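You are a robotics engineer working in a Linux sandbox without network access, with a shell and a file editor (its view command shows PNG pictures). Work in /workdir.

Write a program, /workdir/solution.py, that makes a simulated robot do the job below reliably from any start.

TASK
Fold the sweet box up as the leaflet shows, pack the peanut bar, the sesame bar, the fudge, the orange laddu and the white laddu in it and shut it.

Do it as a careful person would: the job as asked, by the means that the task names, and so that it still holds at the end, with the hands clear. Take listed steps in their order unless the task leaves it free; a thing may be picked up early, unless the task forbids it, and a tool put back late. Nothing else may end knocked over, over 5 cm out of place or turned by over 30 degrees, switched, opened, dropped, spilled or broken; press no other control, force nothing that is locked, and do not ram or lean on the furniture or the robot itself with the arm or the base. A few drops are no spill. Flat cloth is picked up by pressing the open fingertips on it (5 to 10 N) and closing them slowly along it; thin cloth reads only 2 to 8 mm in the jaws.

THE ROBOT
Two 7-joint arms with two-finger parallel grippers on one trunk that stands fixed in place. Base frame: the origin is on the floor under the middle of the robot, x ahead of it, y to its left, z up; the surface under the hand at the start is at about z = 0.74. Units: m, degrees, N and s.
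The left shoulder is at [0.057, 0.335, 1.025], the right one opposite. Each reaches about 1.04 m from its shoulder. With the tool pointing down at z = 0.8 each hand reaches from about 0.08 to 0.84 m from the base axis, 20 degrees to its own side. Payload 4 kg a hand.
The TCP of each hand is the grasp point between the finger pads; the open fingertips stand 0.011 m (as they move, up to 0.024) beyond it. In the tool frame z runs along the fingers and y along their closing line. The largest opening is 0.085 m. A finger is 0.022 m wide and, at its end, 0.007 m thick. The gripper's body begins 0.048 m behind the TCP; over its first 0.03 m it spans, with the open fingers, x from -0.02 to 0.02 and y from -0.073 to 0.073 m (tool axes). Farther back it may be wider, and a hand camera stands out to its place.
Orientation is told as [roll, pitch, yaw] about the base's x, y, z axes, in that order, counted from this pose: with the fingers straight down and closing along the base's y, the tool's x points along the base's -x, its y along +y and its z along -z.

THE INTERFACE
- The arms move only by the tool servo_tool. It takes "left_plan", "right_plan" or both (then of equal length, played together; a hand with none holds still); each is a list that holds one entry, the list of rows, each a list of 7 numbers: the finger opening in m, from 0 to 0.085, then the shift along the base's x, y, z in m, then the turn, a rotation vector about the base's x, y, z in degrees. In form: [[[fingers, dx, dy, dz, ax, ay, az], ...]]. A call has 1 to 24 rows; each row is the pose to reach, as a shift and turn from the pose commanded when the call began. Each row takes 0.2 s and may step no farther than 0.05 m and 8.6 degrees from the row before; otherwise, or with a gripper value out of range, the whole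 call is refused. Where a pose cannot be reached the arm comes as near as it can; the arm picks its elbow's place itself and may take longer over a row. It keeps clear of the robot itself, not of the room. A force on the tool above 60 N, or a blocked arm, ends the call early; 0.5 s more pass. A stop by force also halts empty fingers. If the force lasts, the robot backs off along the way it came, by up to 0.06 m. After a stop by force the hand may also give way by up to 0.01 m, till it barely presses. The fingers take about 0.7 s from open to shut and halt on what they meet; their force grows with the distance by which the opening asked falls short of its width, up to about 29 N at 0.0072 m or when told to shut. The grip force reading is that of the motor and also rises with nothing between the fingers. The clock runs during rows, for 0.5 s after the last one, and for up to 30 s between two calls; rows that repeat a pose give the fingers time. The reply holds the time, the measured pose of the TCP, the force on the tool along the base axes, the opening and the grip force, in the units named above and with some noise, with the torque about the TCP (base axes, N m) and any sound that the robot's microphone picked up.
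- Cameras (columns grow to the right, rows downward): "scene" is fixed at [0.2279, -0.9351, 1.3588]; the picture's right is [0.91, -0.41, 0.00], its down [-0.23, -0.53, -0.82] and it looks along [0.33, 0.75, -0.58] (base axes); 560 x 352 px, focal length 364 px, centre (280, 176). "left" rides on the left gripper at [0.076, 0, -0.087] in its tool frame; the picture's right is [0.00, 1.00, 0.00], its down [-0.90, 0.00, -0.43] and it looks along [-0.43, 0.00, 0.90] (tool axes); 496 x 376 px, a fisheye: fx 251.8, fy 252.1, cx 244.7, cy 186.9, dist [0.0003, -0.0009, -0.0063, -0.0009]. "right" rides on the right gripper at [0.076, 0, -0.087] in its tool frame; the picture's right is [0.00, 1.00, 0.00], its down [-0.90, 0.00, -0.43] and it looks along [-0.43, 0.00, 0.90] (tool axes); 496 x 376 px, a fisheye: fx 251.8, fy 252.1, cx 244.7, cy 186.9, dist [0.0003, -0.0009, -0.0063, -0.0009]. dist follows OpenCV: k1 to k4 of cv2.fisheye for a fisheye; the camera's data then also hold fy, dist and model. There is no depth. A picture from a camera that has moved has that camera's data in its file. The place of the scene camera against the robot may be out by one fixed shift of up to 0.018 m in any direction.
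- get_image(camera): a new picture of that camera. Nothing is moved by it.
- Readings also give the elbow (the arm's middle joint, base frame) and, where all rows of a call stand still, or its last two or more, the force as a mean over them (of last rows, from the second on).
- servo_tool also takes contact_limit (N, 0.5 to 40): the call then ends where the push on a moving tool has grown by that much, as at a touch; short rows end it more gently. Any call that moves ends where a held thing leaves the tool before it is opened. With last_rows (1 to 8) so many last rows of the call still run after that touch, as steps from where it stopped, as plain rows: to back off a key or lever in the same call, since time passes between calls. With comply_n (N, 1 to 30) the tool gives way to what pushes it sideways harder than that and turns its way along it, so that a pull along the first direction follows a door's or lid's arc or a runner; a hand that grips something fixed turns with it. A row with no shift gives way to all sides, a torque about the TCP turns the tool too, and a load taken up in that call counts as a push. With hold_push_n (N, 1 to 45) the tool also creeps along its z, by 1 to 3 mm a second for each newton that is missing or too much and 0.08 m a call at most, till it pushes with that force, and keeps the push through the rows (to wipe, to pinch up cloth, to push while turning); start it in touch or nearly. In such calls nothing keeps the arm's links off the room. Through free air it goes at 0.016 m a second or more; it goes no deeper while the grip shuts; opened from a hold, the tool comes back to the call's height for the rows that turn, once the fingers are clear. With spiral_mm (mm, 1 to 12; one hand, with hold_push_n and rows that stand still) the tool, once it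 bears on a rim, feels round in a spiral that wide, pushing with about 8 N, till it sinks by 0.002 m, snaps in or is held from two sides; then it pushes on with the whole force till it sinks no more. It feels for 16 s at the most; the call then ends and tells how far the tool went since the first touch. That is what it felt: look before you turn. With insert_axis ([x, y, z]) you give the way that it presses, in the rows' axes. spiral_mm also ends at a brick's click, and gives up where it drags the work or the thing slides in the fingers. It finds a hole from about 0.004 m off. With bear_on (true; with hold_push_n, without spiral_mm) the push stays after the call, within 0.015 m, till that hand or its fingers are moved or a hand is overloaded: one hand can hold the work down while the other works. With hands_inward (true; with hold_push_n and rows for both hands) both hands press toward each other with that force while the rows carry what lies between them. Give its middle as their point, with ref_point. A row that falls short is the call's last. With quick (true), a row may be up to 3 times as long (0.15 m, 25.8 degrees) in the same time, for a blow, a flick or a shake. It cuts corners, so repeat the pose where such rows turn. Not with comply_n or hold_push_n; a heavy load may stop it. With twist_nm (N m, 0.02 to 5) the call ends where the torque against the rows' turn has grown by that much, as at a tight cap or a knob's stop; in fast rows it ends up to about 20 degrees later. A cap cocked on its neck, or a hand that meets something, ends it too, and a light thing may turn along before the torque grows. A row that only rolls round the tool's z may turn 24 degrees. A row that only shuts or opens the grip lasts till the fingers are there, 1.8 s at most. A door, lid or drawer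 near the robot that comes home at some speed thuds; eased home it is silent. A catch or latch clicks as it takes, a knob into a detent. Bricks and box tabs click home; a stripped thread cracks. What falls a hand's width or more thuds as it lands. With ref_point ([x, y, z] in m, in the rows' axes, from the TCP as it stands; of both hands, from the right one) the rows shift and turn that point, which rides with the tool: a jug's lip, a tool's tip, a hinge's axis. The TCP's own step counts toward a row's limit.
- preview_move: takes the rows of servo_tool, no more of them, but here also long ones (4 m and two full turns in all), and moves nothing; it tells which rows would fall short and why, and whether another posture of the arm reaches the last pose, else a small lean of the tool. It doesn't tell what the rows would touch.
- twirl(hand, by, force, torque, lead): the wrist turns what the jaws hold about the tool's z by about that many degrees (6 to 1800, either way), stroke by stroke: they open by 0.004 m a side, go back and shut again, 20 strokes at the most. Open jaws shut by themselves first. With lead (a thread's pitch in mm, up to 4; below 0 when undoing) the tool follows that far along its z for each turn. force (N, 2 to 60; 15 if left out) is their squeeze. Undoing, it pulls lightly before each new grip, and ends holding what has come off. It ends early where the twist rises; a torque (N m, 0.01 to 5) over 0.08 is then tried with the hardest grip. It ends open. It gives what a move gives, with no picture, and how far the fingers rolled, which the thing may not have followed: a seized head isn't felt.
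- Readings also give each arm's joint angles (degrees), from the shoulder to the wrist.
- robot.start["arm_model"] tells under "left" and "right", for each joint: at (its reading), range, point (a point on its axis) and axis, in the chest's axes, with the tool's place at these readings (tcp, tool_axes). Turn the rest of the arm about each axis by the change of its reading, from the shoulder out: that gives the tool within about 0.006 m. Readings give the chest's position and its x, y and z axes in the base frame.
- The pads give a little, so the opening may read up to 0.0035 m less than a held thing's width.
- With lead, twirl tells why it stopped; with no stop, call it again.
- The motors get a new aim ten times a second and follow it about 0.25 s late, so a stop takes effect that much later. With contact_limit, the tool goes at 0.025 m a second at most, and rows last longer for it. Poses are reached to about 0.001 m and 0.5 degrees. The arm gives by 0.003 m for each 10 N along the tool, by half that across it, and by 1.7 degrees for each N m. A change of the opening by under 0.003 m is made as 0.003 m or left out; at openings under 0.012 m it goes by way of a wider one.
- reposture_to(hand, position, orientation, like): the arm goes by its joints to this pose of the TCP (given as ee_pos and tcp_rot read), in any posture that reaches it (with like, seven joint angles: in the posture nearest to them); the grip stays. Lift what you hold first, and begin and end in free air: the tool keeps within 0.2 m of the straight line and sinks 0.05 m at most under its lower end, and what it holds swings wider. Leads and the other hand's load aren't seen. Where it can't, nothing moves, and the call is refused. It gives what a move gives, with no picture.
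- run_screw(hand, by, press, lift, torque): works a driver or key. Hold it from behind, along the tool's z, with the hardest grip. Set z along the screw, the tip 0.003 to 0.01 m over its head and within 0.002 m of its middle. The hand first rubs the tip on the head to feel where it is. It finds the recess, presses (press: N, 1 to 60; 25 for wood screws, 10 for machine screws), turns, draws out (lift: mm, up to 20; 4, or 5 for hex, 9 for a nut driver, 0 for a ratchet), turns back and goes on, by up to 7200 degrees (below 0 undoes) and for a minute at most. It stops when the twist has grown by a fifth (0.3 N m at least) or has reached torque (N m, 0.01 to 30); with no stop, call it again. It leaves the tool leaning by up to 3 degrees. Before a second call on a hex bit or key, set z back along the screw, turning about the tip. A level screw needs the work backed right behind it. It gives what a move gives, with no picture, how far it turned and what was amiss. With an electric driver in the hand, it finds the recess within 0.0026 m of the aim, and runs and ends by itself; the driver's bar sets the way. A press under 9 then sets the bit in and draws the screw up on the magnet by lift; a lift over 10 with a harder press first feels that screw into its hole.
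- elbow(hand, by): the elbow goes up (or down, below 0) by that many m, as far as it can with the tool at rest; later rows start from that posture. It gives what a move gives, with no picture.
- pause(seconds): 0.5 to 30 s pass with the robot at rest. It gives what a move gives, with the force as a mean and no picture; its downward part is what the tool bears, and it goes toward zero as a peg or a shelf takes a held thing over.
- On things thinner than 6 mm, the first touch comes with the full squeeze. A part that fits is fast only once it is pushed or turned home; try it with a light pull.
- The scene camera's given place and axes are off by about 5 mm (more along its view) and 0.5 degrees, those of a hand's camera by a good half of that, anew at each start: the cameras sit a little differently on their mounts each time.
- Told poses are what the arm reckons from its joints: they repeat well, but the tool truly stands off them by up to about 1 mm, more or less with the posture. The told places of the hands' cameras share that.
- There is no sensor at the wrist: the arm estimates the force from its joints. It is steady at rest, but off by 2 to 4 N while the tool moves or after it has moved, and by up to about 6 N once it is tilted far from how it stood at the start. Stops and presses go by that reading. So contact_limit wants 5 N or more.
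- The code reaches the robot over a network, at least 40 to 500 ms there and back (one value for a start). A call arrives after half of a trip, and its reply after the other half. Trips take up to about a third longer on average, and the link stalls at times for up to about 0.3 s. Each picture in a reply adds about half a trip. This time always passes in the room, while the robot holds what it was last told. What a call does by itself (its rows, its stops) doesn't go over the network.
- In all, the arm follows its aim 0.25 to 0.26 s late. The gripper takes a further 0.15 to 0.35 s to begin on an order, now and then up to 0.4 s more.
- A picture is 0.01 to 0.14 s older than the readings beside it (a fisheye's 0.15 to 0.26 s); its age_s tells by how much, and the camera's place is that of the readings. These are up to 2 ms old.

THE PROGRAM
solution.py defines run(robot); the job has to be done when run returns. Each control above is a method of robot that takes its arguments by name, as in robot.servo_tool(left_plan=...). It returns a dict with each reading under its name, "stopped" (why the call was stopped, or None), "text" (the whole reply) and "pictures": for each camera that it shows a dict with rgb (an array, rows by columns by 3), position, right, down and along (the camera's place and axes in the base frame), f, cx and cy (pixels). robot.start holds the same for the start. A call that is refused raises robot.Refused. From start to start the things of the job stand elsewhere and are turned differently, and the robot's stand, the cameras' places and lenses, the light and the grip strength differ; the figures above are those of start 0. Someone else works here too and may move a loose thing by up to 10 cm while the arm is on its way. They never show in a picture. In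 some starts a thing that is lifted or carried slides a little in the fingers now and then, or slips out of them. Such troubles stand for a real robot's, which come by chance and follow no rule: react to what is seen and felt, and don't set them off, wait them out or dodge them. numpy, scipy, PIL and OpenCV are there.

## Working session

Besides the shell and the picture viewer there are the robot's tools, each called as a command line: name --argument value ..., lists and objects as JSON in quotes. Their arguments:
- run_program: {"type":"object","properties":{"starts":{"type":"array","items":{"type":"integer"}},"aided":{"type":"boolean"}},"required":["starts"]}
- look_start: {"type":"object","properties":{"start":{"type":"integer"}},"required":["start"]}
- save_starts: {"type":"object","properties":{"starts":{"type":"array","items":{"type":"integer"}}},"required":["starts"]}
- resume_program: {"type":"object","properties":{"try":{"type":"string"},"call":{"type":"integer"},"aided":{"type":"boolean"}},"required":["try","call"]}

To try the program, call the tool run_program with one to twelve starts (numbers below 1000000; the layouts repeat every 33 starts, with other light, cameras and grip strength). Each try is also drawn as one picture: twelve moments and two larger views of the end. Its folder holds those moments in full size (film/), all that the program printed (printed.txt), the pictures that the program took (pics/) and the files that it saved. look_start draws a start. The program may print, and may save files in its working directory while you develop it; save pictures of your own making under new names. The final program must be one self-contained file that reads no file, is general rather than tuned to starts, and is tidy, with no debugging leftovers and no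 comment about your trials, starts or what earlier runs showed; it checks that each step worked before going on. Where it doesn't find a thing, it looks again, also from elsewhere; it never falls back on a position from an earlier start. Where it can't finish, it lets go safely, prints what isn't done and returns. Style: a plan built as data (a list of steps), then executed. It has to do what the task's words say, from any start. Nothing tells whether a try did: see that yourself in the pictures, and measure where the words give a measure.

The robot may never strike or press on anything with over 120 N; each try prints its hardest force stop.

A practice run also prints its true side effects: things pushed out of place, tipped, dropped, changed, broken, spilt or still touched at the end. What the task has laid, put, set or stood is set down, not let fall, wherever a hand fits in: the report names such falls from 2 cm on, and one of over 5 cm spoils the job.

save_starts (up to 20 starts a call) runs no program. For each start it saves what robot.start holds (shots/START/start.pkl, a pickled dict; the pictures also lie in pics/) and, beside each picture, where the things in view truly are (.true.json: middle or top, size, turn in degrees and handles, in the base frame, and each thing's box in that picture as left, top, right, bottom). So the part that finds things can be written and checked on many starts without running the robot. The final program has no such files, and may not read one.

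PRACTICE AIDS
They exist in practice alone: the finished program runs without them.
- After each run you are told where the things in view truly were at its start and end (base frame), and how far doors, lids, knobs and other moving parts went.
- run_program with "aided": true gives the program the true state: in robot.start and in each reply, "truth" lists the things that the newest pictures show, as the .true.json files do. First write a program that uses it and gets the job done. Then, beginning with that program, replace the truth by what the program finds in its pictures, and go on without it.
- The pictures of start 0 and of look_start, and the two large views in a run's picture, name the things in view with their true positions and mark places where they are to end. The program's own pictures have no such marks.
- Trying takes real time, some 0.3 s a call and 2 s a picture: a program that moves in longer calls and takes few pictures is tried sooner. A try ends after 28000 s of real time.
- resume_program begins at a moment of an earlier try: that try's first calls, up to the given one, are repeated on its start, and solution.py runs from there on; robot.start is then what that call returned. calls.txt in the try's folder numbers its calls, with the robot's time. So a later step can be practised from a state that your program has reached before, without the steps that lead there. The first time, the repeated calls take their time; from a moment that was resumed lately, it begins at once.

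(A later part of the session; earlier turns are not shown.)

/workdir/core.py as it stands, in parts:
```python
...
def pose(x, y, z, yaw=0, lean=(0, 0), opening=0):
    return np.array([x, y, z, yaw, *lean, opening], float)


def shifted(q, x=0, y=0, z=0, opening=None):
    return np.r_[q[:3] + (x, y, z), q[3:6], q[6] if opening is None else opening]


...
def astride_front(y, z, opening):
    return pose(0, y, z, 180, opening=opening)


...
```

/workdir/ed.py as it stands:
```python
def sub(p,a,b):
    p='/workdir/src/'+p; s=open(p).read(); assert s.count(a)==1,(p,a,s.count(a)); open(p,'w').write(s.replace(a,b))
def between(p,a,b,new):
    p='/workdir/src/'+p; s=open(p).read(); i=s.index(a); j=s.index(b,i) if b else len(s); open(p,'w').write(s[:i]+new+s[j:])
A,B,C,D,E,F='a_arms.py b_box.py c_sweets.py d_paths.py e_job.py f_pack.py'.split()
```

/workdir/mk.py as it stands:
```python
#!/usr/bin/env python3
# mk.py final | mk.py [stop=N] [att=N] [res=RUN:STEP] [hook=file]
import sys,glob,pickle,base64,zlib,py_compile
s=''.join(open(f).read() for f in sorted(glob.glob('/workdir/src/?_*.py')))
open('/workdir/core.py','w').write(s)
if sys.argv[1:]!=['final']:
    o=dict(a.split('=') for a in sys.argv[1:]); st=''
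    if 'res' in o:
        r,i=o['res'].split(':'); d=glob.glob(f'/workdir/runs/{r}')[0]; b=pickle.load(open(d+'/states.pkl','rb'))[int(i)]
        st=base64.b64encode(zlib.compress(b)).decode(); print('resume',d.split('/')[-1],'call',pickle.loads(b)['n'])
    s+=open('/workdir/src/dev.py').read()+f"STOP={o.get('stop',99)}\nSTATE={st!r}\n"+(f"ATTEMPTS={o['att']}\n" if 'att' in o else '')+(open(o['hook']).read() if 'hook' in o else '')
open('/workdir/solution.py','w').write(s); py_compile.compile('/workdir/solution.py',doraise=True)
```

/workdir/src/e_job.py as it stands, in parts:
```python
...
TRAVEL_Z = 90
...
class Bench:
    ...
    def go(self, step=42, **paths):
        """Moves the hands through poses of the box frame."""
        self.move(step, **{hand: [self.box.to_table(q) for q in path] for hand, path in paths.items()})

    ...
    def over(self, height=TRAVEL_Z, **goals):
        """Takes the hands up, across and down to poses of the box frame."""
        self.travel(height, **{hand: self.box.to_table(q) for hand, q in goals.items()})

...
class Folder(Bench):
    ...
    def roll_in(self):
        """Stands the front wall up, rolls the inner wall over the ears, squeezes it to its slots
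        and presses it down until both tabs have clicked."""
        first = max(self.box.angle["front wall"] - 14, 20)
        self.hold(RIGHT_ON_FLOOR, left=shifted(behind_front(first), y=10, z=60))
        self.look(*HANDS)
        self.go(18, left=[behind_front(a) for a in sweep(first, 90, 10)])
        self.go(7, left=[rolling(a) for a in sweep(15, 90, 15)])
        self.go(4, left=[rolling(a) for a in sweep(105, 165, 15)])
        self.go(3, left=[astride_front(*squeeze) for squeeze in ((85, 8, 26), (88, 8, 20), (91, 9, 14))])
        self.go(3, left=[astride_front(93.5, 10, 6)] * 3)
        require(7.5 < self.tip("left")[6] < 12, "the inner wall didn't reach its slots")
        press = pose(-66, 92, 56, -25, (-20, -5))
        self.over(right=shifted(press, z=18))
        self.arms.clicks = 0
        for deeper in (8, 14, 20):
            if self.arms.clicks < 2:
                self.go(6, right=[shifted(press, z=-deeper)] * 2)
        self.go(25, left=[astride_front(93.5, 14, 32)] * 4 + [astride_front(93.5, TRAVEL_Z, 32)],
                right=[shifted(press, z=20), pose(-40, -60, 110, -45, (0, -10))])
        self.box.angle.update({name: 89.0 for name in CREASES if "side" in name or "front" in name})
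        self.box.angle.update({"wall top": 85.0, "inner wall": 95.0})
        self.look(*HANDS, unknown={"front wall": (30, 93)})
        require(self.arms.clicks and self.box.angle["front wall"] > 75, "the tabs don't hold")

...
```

```bash
cd /workdir && python3 - <<'E'
from ed import *
sub(E,"""        self.go(25, left=[astride_front(93.5, 14, 32)] * 4 + [astride_front(93.5, TRAVEL_Z, 32)],
                right=[shifted(press, z=20), pose(-40, -60, 110, -45, (0, -10))])
""","""        self.over(right=pose(-40, -60, 110, -45, (0, -10)))
        self.go(25, left=[astride_front(93.5, 14, 32)] * 4 + [astride_front(93.5, TRAVEL_Z, 32)])
""")
E
./mk.py && python3 dry.py | grep roll; ./mk.py att=1 res=040_start19:8
```

```text
resume 040_start19 call 91
```

resume_program --try "040_start19" --call 91 --aided true

```text
start 19: the program ran to its end; ended at 170 s after 25 calls; force stops 0; side effects: wj box is still touched; wj box front is still touched; wj box inner is still touched; picture: runs/041_start19/film.png
truly, at the start (base frame, m): sweet box middle [0.613, -0.16, 0.741], turned 179.0 degrees; peanut bar middle [0.688, 0.139, 0.75], turned -86.0 degrees; sweet box inside top [0.613, -0.162, 0.743], turned 179.0 degrees; sesame bar middle [0.655, 0.297, 0.75], turned -92.0 degrees; fudge middle [0.493, 0.278, 0.751], turned 94.0 degrees; orange laddu middle [0.519, 0.138, 0.756], turned 178.0 degrees; white laddu middle [0.795, 0.105, 0.756], turned 117.0 degrees; sweet box right side middle [0.496, -0.158, 0.741], turned to 0.0 degrees (shut 90.0, open 0.0); sweet box right front ear middle [0.498, -0.036, 0.741], turned to -0.0 degrees (shut 90.0, open 0.0); sweet box right back ear middle [0.495, -0.28, 0.741], turned to 0.0 degrees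 (shut 90.0, open 0.0); sweet box front wall middle [0.615, -0.038, 0.741], turned to -0.0 degrees (shut 90.0, open 0.0); sweet box wall top middle [0.615, -0.009, 0.741], turned to -0.0 degrees (shut 90.0, open 0.0); sweet box inner wall middle [0.616, 0.02, 0.741], turned to 0.0 degrees (shut 90.0, open 0.0); sweet box back wall middle [0.612, -0.282, 0.741], turned to -0.0 degrees (shut 90.0, open 0.0); sweet box left side middle [0.73, -0.162, 0.741], turned to 0.0 degrees (shut 90.0, open 0.0); sweet box left front ear middle [0.732, -0.039, 0.741], turned to -0.0 degrees (shut 90.0, open 0.0)
truly, at the end (base frame, m): sweet box middle [0.531, -0.197, 0.741], turned 180.0 degrees; peanut bar middle [0.688, 0.139, 0.75], turned -86.0 degrees; sweet box inside top [0.531, -0.198, 0.743], turned 180.0 degrees; sesame bar middle [0.655, 0.297, 0.75], turned -92.0 degrees; fudge middle [0.493, 0.278, 0.751], turned 94.0 degrees; orange laddu middle [0.519, 0.138, 0.756], turned 178.0 degrees; white laddu middle [0.795, 0.105, 0.756], turned 117.0 degrees; sweet box inner wall middle [0.531, -0.109, 0.77], turned to 101.9 degrees (shut 90.0, open 0.0); sweet box front wall middle [0.531, -0.1, 0.767], turned to 89.3 degrees (shut 90.0, open 0.0); sweet box wall top middle [0.531, -0.103, 0.794], turned to 71.6 degrees (shut 90.0, open 0.0); sweet box left front ear middle [0.594, -0.103, 0.767], turned to 89.6 degrees (shut 90.0, open 0.0); sweet box back wall middle [0.531, -0.319, 0.741], turned to 0.0 degrees (shut 90.0, open 0.0); sweet box right front ear middle [0.469, -0.103, 0.767], turned to 89.6 degrees (shut 90.0, open 0.0); sweet box left side middle [0.623, -0.197, 0.767], turned to 89.1 degrees (shut 90.0, open 0.0); sweet box right side middle [0.439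, -0.197, 0.767], turned to 89.3 degrees (shut 90.0, open 0.0); sweet box left back ear middle [0.636, -0.315, 0.767], turned to -27.4 degrees (shut 90.0, open 0.0)
truly, parts that move: sweet box right side turns from 90 (shut) to 0 (open) degrees: 0 at the start, 0 to 161.5 on the way, 89.3 at the end; sweet box right front ear turns from 90 (shut) to 0 (open) degrees: -0 at the start, -78.9 to 132.6 on the way, 89.6 at the end; sweet box right back ear turns from 90 (shut) to 0 (open) degrees: 0 at the start, -78.9 to 0 on the way, -38.1 at the end; sweet box front wall turns from 90 (shut) to 0 (open) degrees: -0 at the start, -6.2 to 91.9 on the way, 89.3 at the end; sweet box wall top turns from 90 (shut) to 0 (open) degrees: -0 at the start, -0 to 97.2 on the way, 71.6 at the end; sweet box inner wall turns from 90 (shut) to 0 (open) degrees: 0 at the start, 0 to 101.9 on the way, 101.9 at the end; sweet box back wall turns from 90 (shut) to 0 (open) degrees: -0 at the start, -2.2 to 0.1 on the way, 0 at the end; sweet box left side turns from 90 (shut) to 0 (open) degrees: 0 at the start, 0 to 160.7 on the way, 89.1 at the end
```

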